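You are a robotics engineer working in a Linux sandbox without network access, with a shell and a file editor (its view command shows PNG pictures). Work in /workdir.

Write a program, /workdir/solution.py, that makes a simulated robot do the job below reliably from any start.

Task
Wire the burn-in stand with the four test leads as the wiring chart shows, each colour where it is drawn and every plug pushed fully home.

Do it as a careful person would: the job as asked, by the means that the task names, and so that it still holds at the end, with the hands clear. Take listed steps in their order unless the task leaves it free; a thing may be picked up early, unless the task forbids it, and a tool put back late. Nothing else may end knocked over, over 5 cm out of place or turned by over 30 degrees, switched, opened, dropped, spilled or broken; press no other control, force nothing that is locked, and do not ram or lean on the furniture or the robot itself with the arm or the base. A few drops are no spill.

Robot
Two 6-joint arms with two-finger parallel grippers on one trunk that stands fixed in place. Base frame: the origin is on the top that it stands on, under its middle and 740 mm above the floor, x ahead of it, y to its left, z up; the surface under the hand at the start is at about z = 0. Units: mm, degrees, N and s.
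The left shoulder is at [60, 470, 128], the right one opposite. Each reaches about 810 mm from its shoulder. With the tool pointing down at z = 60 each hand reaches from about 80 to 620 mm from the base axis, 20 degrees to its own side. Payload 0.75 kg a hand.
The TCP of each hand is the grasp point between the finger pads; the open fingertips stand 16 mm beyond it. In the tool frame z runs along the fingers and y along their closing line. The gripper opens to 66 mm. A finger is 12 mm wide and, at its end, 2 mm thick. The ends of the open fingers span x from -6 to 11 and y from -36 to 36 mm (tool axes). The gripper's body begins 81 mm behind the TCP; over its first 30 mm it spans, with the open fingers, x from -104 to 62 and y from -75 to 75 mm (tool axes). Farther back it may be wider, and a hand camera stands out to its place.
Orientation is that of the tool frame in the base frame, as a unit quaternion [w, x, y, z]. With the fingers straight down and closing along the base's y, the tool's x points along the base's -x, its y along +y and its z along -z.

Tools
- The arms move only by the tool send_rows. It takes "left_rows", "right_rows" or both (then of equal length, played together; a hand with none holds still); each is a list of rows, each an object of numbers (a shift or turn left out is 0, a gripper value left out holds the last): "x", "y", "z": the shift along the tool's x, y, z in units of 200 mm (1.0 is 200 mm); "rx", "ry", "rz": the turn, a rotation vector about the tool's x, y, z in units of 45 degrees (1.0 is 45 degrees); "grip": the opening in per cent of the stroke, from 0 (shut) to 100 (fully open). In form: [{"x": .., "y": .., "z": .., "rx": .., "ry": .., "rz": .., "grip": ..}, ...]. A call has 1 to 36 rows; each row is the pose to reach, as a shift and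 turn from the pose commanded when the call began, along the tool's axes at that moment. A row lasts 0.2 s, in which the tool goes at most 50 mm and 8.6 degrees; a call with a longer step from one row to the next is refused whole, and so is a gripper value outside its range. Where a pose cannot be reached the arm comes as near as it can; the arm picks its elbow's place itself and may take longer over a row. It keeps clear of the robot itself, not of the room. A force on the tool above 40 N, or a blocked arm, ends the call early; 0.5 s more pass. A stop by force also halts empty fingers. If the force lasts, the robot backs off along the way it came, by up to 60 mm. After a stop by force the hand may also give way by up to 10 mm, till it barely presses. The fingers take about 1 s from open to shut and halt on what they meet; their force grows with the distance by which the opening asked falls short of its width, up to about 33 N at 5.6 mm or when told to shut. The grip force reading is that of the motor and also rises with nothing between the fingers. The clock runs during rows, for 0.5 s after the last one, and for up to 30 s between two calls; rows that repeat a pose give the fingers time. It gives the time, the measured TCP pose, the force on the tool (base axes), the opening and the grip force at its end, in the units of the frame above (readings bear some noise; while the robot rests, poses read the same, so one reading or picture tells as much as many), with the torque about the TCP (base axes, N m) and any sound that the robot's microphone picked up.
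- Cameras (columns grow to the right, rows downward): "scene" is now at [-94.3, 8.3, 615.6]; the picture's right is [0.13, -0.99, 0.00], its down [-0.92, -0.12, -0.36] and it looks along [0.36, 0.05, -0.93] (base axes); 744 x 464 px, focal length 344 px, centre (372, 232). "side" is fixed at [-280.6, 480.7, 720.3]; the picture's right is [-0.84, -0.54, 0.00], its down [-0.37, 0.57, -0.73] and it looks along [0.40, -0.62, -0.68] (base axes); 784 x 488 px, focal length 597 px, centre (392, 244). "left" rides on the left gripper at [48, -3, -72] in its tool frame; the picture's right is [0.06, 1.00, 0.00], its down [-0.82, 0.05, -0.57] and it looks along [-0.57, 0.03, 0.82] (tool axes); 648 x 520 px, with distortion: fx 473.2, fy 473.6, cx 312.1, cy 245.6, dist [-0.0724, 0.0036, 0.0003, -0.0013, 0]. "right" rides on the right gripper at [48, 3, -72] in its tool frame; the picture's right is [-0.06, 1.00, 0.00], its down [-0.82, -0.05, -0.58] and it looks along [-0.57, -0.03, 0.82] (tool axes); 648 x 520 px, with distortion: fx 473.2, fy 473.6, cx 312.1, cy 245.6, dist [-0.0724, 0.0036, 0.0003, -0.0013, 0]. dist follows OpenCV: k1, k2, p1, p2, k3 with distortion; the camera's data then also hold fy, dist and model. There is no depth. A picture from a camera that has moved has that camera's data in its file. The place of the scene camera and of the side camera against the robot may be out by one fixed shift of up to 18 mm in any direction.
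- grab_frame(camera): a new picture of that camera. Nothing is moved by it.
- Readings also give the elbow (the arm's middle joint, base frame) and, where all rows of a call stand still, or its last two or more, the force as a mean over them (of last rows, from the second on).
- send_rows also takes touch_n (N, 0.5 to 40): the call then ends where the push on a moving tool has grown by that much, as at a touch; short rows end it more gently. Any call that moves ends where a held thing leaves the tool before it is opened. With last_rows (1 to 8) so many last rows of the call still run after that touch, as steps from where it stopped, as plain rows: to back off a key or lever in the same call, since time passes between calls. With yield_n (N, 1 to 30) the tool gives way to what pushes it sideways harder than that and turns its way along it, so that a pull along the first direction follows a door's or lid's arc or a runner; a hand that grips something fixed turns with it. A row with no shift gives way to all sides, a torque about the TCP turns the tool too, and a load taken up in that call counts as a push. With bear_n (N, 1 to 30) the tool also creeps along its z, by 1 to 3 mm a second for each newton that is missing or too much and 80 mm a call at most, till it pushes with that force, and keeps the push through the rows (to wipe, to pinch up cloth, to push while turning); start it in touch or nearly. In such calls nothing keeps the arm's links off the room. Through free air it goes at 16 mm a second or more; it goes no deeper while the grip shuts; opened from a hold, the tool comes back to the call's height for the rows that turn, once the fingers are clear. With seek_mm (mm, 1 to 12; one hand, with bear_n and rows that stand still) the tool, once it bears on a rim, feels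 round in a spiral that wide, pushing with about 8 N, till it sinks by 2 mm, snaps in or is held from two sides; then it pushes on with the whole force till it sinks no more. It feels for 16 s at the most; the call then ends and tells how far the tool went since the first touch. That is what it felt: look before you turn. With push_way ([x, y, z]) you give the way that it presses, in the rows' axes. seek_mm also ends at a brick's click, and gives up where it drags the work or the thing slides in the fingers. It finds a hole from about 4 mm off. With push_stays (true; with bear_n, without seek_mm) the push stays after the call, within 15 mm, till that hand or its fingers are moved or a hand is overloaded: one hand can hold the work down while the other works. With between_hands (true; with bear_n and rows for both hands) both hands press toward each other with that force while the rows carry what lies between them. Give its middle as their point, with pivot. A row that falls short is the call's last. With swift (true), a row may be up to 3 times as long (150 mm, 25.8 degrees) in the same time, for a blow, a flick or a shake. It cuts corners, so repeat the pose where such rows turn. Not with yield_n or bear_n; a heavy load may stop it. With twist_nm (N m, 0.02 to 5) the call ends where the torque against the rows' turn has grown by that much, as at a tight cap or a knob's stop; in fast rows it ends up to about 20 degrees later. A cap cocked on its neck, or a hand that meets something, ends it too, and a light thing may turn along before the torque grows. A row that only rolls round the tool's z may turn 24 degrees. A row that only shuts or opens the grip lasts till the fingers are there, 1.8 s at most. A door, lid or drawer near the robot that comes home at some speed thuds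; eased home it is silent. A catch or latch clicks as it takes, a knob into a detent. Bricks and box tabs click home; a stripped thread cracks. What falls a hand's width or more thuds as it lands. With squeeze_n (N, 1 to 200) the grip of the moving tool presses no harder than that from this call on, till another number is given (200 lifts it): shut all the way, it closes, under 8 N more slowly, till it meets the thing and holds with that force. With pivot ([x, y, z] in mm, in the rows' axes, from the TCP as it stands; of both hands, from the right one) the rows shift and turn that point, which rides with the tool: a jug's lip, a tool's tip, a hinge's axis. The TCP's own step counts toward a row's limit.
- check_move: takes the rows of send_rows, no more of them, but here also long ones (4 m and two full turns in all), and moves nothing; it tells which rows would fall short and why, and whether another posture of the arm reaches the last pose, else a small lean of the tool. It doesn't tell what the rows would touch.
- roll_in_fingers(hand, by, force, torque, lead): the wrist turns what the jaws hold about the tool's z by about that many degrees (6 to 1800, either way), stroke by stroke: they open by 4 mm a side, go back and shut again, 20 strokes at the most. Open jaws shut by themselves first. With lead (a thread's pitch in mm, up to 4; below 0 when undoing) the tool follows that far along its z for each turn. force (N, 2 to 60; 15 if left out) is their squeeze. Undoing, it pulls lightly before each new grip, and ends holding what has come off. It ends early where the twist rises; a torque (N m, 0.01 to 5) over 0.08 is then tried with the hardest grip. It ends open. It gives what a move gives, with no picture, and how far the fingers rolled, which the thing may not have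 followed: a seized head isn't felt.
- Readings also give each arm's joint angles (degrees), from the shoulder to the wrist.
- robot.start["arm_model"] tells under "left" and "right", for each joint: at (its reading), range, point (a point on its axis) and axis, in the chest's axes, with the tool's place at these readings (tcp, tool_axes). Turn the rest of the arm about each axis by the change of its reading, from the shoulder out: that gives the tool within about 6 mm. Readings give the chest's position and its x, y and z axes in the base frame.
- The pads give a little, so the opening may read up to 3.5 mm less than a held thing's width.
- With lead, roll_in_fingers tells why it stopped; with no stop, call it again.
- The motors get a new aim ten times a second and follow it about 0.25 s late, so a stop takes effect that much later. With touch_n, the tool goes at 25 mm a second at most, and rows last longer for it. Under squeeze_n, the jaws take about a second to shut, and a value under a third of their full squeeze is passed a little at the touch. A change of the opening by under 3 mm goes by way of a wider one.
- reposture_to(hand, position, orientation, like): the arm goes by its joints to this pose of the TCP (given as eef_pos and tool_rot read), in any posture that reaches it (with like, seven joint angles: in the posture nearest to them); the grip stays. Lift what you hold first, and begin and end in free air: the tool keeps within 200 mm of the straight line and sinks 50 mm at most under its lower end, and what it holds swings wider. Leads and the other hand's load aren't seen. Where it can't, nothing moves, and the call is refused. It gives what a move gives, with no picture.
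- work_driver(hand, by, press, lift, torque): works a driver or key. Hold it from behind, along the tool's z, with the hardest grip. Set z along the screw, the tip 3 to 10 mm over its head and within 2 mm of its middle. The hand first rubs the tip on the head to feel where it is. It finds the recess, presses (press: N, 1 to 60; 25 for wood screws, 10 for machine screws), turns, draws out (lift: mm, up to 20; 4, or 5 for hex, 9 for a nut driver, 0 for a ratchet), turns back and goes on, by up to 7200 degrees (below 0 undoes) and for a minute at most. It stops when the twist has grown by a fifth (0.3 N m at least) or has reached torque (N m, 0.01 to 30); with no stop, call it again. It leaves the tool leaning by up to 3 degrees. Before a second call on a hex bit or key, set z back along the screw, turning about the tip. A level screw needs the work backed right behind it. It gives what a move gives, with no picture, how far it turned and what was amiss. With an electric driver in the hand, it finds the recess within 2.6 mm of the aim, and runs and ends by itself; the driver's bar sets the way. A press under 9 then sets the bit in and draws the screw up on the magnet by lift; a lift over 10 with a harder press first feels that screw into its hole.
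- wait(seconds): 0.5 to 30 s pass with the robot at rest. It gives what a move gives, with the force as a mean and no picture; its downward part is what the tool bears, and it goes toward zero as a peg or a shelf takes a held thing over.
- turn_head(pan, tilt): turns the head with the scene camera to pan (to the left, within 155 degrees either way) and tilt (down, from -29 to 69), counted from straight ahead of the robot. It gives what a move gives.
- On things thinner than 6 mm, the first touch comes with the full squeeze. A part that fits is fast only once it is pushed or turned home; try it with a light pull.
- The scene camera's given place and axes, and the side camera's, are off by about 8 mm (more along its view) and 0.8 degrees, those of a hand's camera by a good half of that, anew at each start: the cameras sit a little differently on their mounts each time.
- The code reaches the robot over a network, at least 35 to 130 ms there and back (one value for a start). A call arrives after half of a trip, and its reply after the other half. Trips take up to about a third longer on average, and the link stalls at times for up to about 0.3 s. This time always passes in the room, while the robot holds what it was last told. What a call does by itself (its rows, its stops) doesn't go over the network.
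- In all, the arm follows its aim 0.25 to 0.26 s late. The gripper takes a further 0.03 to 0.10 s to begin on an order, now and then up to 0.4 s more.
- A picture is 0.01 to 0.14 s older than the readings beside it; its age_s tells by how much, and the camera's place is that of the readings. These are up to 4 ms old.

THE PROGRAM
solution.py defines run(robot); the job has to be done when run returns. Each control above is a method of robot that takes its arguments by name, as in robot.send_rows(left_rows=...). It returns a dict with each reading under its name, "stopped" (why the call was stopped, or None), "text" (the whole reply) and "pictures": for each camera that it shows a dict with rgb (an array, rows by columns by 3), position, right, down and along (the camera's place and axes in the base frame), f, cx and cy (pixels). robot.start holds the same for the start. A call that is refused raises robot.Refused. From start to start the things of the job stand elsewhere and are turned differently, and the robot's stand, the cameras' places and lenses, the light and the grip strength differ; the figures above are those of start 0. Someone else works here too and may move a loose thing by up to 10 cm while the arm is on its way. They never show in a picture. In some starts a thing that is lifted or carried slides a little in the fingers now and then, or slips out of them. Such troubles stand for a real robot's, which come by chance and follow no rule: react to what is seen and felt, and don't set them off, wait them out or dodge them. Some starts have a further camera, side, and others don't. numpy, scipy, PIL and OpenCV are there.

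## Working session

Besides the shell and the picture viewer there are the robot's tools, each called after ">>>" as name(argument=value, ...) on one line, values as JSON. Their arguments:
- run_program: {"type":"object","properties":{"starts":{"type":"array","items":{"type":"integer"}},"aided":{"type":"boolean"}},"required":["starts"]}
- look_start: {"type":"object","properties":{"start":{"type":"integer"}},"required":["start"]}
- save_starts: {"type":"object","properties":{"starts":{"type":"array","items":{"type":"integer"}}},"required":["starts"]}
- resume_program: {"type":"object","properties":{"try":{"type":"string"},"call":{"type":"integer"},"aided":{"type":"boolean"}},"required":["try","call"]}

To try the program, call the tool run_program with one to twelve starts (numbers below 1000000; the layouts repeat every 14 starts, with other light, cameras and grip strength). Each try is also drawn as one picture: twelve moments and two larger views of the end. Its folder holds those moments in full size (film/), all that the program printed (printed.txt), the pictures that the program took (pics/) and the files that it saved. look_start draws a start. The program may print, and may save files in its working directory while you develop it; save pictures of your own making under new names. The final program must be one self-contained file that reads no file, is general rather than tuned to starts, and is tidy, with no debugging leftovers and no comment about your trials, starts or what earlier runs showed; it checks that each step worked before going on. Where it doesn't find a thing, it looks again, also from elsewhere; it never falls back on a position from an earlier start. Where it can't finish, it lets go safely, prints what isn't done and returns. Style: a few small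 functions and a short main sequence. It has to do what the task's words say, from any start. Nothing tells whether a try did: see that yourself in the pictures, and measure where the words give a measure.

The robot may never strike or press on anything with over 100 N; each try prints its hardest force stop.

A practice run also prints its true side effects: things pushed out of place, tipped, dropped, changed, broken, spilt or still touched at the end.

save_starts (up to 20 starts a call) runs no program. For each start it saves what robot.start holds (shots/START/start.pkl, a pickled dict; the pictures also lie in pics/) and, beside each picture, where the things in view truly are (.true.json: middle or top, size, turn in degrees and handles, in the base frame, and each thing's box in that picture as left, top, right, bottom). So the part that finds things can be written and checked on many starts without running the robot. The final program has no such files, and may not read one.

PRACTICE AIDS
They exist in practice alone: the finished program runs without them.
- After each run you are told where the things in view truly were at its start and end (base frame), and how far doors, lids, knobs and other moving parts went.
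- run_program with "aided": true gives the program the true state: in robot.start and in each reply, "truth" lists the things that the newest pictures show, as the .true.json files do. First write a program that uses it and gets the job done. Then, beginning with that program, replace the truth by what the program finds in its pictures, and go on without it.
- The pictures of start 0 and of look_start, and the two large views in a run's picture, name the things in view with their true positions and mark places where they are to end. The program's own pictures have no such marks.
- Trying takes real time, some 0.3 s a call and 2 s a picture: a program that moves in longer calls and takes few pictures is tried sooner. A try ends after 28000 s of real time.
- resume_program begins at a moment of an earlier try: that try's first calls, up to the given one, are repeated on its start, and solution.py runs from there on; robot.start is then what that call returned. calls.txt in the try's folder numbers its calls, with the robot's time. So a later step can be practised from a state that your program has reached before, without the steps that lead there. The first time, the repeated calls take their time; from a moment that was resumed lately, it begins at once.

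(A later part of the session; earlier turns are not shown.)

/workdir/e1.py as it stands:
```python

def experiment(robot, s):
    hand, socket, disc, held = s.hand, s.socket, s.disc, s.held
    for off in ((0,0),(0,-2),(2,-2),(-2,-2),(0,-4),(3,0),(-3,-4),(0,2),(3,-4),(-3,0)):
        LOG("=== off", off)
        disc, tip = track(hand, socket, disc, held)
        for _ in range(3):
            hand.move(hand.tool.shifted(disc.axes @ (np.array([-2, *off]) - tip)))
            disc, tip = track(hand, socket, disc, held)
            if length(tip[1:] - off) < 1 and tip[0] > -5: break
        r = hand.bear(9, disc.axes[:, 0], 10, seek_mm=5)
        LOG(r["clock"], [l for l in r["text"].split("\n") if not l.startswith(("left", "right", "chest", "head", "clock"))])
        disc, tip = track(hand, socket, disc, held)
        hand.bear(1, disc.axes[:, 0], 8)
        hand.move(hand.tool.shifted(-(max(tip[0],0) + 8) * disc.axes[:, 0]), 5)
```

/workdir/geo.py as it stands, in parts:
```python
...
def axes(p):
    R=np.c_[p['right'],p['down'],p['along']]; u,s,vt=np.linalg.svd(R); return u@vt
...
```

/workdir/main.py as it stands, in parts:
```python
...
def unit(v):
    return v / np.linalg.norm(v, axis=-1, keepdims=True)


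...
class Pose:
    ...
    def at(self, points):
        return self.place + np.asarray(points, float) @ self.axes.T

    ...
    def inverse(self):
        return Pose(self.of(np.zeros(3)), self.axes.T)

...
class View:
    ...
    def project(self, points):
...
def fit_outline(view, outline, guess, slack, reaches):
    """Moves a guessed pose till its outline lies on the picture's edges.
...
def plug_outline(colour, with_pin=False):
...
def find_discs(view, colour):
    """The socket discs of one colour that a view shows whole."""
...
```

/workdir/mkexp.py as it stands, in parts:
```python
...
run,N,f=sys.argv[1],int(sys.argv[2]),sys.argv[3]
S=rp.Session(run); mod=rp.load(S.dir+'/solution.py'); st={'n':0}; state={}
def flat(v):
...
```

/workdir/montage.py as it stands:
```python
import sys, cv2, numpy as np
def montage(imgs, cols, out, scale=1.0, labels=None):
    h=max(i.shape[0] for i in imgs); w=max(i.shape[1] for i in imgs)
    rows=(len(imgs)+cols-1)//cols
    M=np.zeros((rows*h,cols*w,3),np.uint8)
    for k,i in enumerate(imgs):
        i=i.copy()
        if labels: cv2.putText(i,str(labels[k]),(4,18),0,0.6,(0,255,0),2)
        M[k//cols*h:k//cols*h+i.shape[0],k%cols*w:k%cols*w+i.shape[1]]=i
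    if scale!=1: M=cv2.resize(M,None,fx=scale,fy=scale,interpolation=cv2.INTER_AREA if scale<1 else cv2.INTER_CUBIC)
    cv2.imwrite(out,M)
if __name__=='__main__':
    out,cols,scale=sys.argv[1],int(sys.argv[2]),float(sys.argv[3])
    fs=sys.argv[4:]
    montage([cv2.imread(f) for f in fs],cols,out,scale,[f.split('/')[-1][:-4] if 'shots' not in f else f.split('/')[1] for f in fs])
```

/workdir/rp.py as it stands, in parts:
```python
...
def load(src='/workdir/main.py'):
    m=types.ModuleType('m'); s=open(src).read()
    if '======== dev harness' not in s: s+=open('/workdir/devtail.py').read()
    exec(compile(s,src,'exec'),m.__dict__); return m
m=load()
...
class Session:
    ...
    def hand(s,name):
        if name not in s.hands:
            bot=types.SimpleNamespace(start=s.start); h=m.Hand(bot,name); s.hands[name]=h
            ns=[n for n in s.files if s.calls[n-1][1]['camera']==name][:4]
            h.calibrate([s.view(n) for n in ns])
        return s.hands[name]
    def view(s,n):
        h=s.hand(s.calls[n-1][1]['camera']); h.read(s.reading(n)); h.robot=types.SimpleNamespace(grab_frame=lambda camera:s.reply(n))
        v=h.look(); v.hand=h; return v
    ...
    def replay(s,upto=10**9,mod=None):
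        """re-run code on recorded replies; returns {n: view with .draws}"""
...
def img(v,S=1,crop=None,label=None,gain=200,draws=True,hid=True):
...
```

View /workdir/v/a.png

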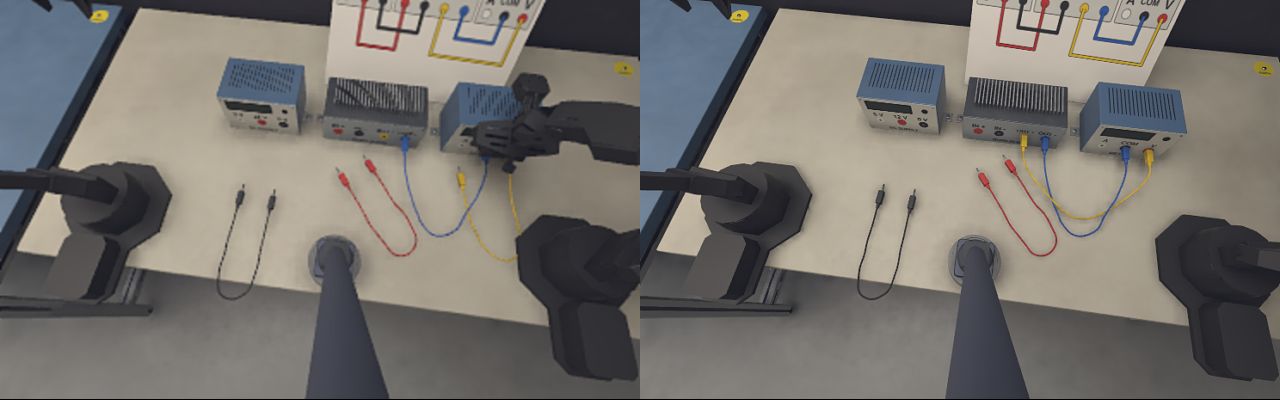

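```bash
cd /workdir
cat > t12.py <<'EOF'
from rp import *
import pickle
out=[]
for run in ('014_start0','014_start6'):
    S=Session(run); mod=load(S.dir+'/solution.py'); orig=mod.see_held; rec=[]
    def sh(hand,view,colour,held):
        hid=view.hidden.copy(); r=orig(hand,view,colour,held)
        rec.append(dict(run=run,n=len(mod._CALLS),hand=hand.name,colour=colour,held=(held.place,held.axes),found=(r.place,r.axes),tool=(hand.tool.place,hand.tool.axes),cam=(view.camera.place,view.camera.axes),opening=hand.opening)); return r
    mod.see_held=sh; S.replay(mod=mod); out+=rec
    for l in S.lines:
        if ' disc ' in l: pass
pickle.dump(out,open('held.pkl','wb')); print(len(out))
EOF
python3 t12.py; python3 - <<'EOF'
import json,glob,numpy as np
t=json.load(open(sorted(glob.glob('/workdir/shots/0/pics/*scene*.true.json'))[0])); t=t if isinstance(t,list) else t['things']
print(t[1])
from PIL import Image
im=Image.open('/workdir/shots/0/pics/000_side.png') if glob.glob('/workdir/shots/0/pics/000_side.png') else None
print(json.load(open('/workdir/shots/0/pics/000_scene.json')))
EOF
grep -E " (down|shut) " runs/014_start*/log.txt | grep down | cut -d: -f2 | cut -c1-40 | tr '\n' ' '
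```

```text
not done: ['red', 'black', 'red', 'black']
not done: ['red', 'black', 'yellow']
288
{'name': 'black plug', 'centre': [118.0, 217.0, 7.0], 'size': [13.0, 13.0, 58.0], 'yaw': -92.0, 'tilt': 90, 'foot_top_z': [0.0, 13.0], 'box': [274, 214, 285, 242]}
{'position': [-94.3, 8.3, 615.6], 'right': [0.1251, -0.9921, 0.0], 'down': [-0.9247, -0.1166, -0.3624], 'along': [0.3595, 0.0453, -0.932], 'f': 344.2, 'cx': 372.0, 'cy': 232.0, 'age_s': 0.048}
 195 down [2.1 4.8 1.7] [0.6 -0.1 0.3]  240 down [2.1 4.8 2.4] [0.6 -0.6 0.1]  311 down [0.4 -1.5 2.4] [0.0 -0.2 0.6]  355 down [4.2 4.7 2.5] [0.6 -0.8 -0.3]   77 down [1.2 -4.7 0.7] [-0.4 0.1 0.0]  115 down [1.5 -6.8 1.5] [-0.8 -0.2 -0.1  158 down [-0.2 0.2 2.2] [0.3 -0.3 -0.0]  196 down [1.4 -4.0 1.3] [-0.4 -0.1 -0.6  293 down [4.1 -5.7 1.8] [-1.2 -0.2 0.3]  388 down [0.7 -0.7 1.9] [-0.1 -0.1 0.1]  437 down [0.6 2.7 6.9] [1.5 -0.0 -0.1]  559 down [0.6 2.7 1.5] [0.7 -0.3 0.2]  676 down [-0.7 6.3 8.3] [2.1 -0.0 0.3]  728 down [0.6 2.0 1.1] [0.1 -0.1 0.6]  778 down [0.6 2.9 3.1] [0.2 0.1 0.4]  823 down [1.2 4.5 1.0] [0.6 -0.1 0.5] 
```

```bash
cd /workdir && cat > t13.py <<'EOF'
from rp import *
import pickle,itertools
R=pickle.load(open('held.pkl','rb')); Ss={r:Session(r) for r in ('014_start0','014_start6')}
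P=m.Pose
# groups: consecutive calls
groups=[];last=None
for r in R:
    if last is None or r['run']!=last['run'] or r['n']-last['n']>12: groups.append([])
    groups[-1].append(r); last=r
m.BODY_SIDE,m.BODY_HALF=6.4,14.9
for g in groups:
    S=Ss[g[0]['run']]; g=[r for r in g if r['opening']<14][:9]; line=f"{g[0]['run'][-1]} {g[0]['n']:4d} {g[0]['colour']:6s} n={len(g)}"
    vs=[S.view(r['n']) for r in g]
    for v in vs:
        pass
    for pin in (True,False):
        T=[]
        for r,v in zip(g,vs):
            tool=P(*r['tool']); held=P(*g[0]['held']); v.hidden[:]=0
            p=m.fit_outline(v,m.plug_outline(r['colour'],pin),tool@held,(6,.5,3,.7,5,1),(12,8,5,3,2,2)); h=tool.inverse()@p
            tip=h.at(m.TIP); ray=m.unit(tip-S.hand(r['hand']).true_mount.place)
            T.append([*h.place[[0,2]],np.degrees(np.arctan2(h.axes[2,0],-h.axes[0,0])),p.agree,*v.project(p.at(m.TIP))])
        T=np.array(T); line+=f" | {np.median(T,0)[:3]} a{np.median(T[:,3]):.2f} sd {T.std(0)[[0,1,2,4,5]]}"
    print(line)
EOF
python3 t13.py
```

```text
0  201 blue   n=8 | [ 2.6 11.  18.3] a0.67 sd [0.2 0.5 2.3 1.4 3. ] | [ 2.7 11.1 17.2] a0.76 sd [0.1 0.5 1.1 0.7 1.1]
0  247 yellow n=9 | [ 3.2 11.8 17.3] a0.77 sd [0.1 0.4 2.4 0.9 3.4] | [ 3.1 11.7 17.3] a0.79 sd [0.1 0.1 0.9 0.2 1.3]
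0  318 blue   n=7 | [ 0.7 12.3 19.4] a0.65 sd [0.3 0.8 4.2 0.7 5.7] | [ 0.9 12.5 15.5] a0.74 sd [0.4 0.4 1.8 1.1 2.5]
0  362 yellow n=9 | [ 3.2 10.4 19.7] a0.63 sd [0.2 0.4 2.6 0.5 3.7] | [ 3.4 11.  16.5] a0.68 sd [0.  0.1 0.6 0.3 0.8]
6   83 black  n=5 | [ 5.5  9.9 19.2] a0.79 sd [0.1 0.4 2.7 0.4 3.5] | [ 5.7 10.1 17.2] a0.83 sd [0.1 0.1 0.7 0.3 0.9]
6  122 black  n=7 | [ 3.4 10.5 17.5] a0.72 sd [0.3 0.9 4.6 0.8 6.1] | [ 3.3 10.5 16.3] a0.80 sd [0.5 1.4 0.9 1.6 5.9]
6  164 red    n=5 | [ 1.2 11.2 19.8] a0.74 sd [0.1 0.1 1.1 0.4 1.4] | [ 1.5 11.7 16. ] a0.73 sd [0.1 0.2 0.7 0.3 0.9]
6  203 red    n=9 | [ 3.2 11.  11.3] a0.67 sd [0.9 1.2 5.  1.8 4.8] | [ 2.9 10.6 15.4] a0.78 sd [0.3 0.7 1.6 0.5 5.4]
6  299 red    n=9 | [ 6.  10.2 14.4] a0.65 sd [0.4 0.4 3.6 1.3 4.9] | [ 6.3  9.6 16.9] a0.66 sd [0.1 0.3 0.5 1.2 1.1]
6  394 red    n=8 | [ 3.2 11.7 13.4] a0.69 sd [ 2.5  0.6  9.4  1.8 10.3] | [ 3.  11.3 14.7] a0.74 sd [0.4 1.2 1.6 1.  5.5]
6  443 blue   n=9 | [ 3.2 16.3 17.6] a0.67 sd [0.1 0.5 1.7 0.3 2.2] | [ 3.3 16.2 18. ] a0.74 sd [0.  0.1 0.2 0.3 0.2]
6  565 blue   n=9 | [ 1.  12.1 16.2] a0.63 sd [0.1 0.6 2.2 0.7 2.8] | [ 1.  11.8 17.3] a0.68 sd [0.1 0.1 0.3 0.7 0.4]
6  682 blue   n=9 | [ 2.8 17.5 17.3] a0.69 sd [0.1 0.6 2.1 0.3 2.6] | [ 2.7 17.7 16.4] a0.74 sd [0.1 0.1 0.2 0.3 0.3]
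6  735 yellow n=9 | [ 1.2 12.1 14.4] a0.65 sd [0.5 1.3 4.5 2.4 6.2] | [ 1.2 11.7 15.6] a0.72 sd [0.2 0.1 0.2 0.5 0.4]
6  785 blue   n=7 | [ 1.1 12.3 19.5] a0.63 sd [0.2 1.  3.7 0.7 4.7] | [ 1.2 12.6 18.5] a0.67 sd [0.3 0.3 1.6 1.1 2.9]
6  830 yellow n=9 | [ 0.7 11.8 17.9] a0.59 sd [0.2 0.9 3.4 0.3 4.5] | [ 0.7 11.9 17.2] a0.72 sd [0.  0.1 0.4 0.3 0.5]
```

```bash
cd /workdir && cat > t14.py <<'EOF'
from rp import *
S=Session('014_start6'); ns=[n for n in S.files if 33<n<56]; print(ns)
ims=[]
for n in (ns[1],ns[2],ns[-1],ns[-2]):
    v=S.view(n); ds=[d for c in m.COLOURS for d in m.find_discs(v,c) if 12<d.place[2]<65]
    im=img(v,1,hid=False,draws=False)
    d=min(ds,key=lambda d:abs(d.place[1]-v.camera.place[1]))
    for z in range(60,161,20):
        u,w=v.project(d.at((0,0,z-38))); u,w=int(647-u),int(519-w)
        cv2.line(im,(u-30,w),(u+30,w),(0,255,0),1); cv2.putText(im,str(z),(u+32,w+4),0,.4,(0,255,255),1)
    ims.append(im[:330])
montage(ims,2,'v/a.png',1)
EOF
python3 t14.py
```

```text
[38, 41, 44, 49, 52, 55]
```

View /workdir/v/a.png

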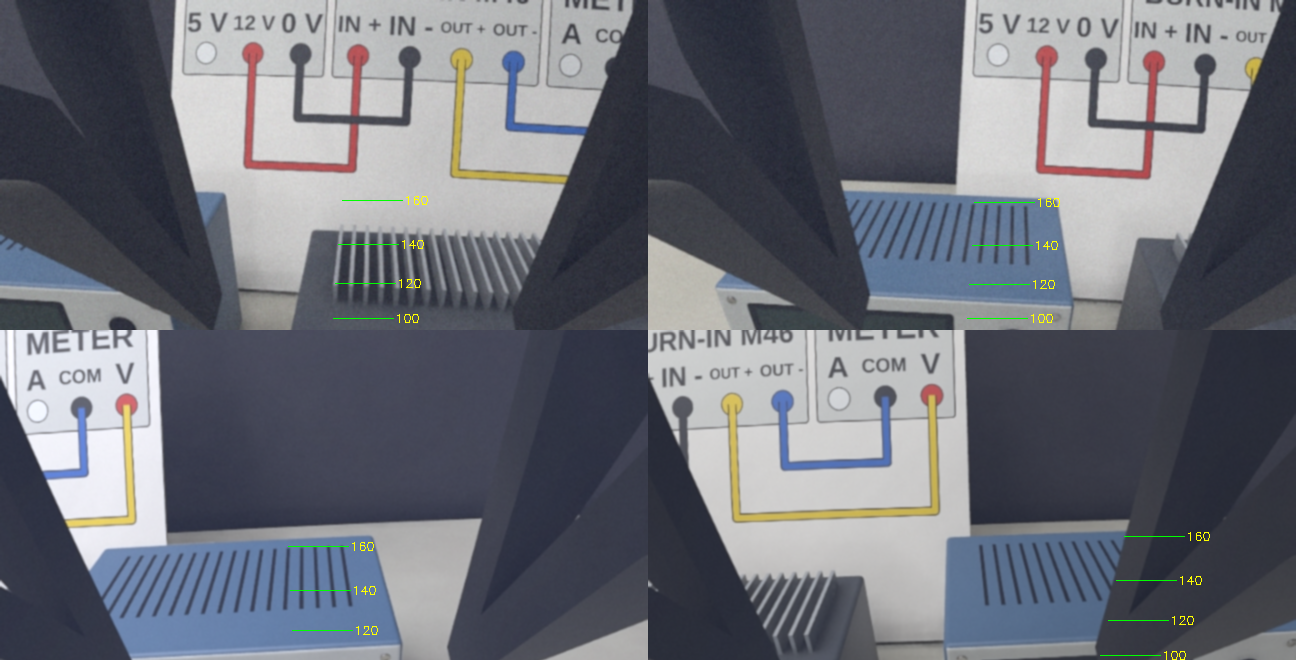

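```bash
cd /workdir && grep -E " (plug|===) " runs/014_start6/log.txt | sed -n '19,30p' | cut -c1-100; grep -E "^ (43[0-9]|67[0-9]) " runs/014_start6/log.txt | cut -c1-100 | head -0; python3 - <<'EOF'
from rp import *
S=Session('014_start6'); ns=[n for n in S.files if 425<n<437 or 664<n<676]; print(ns)
V=S.replay(max(ns))
montage([img(V[n],1,None,n) for n in ns][:6],3,'v/a.png',.65)
EOF
```

```text
 426 === job right blue [296.4 -32.6 40.4] [207.4 -19.3 -3.7]
 430 plug 75 [204.6 -15.2 2.1] [-1.5 0.2 27.8] 1.00 0.62
 432 plug 22 [201.3 -17.0 6.0] [0.1 -0.1 27.8] 1.00 1.00
 549 === job right blue [296.4 -32.6 40.4] [248.5 -22.5 -6.3]
 553 plug 75 [243.6 -19.9 3.3] [1.0 0.3 -0.1] 1.00 0.82
 555 plug 22 [240.6 -20.3 6.5] [0.8 0.4 0.2] 1.00 1.00
 666 === job right blue [296.4 -32.6 40.4] [249.9 -28.2 -6.2]
 670 plug 75 [245.0 -26.1 3.1] [-1.3 -0.1 -4.1] 1.00 0.71
 672 plug 22 [242.8 -26.3 6.1] [0.6 0.2 -4.1] 1.00 1.00
 720 === job right yellow [296.7 -250.6 36.1] [134.0 -216.8 -2.2]
 724 plug 75 [133.1 -213.1 3.7] [-0.5 -0.0 14.0] 1.00 0.88
 726 plug 22 [130.6 -214.2 6.3] [0.7 1.2 14.3] 1.00 1.00
[430, 432, 665, 670, 672]
```

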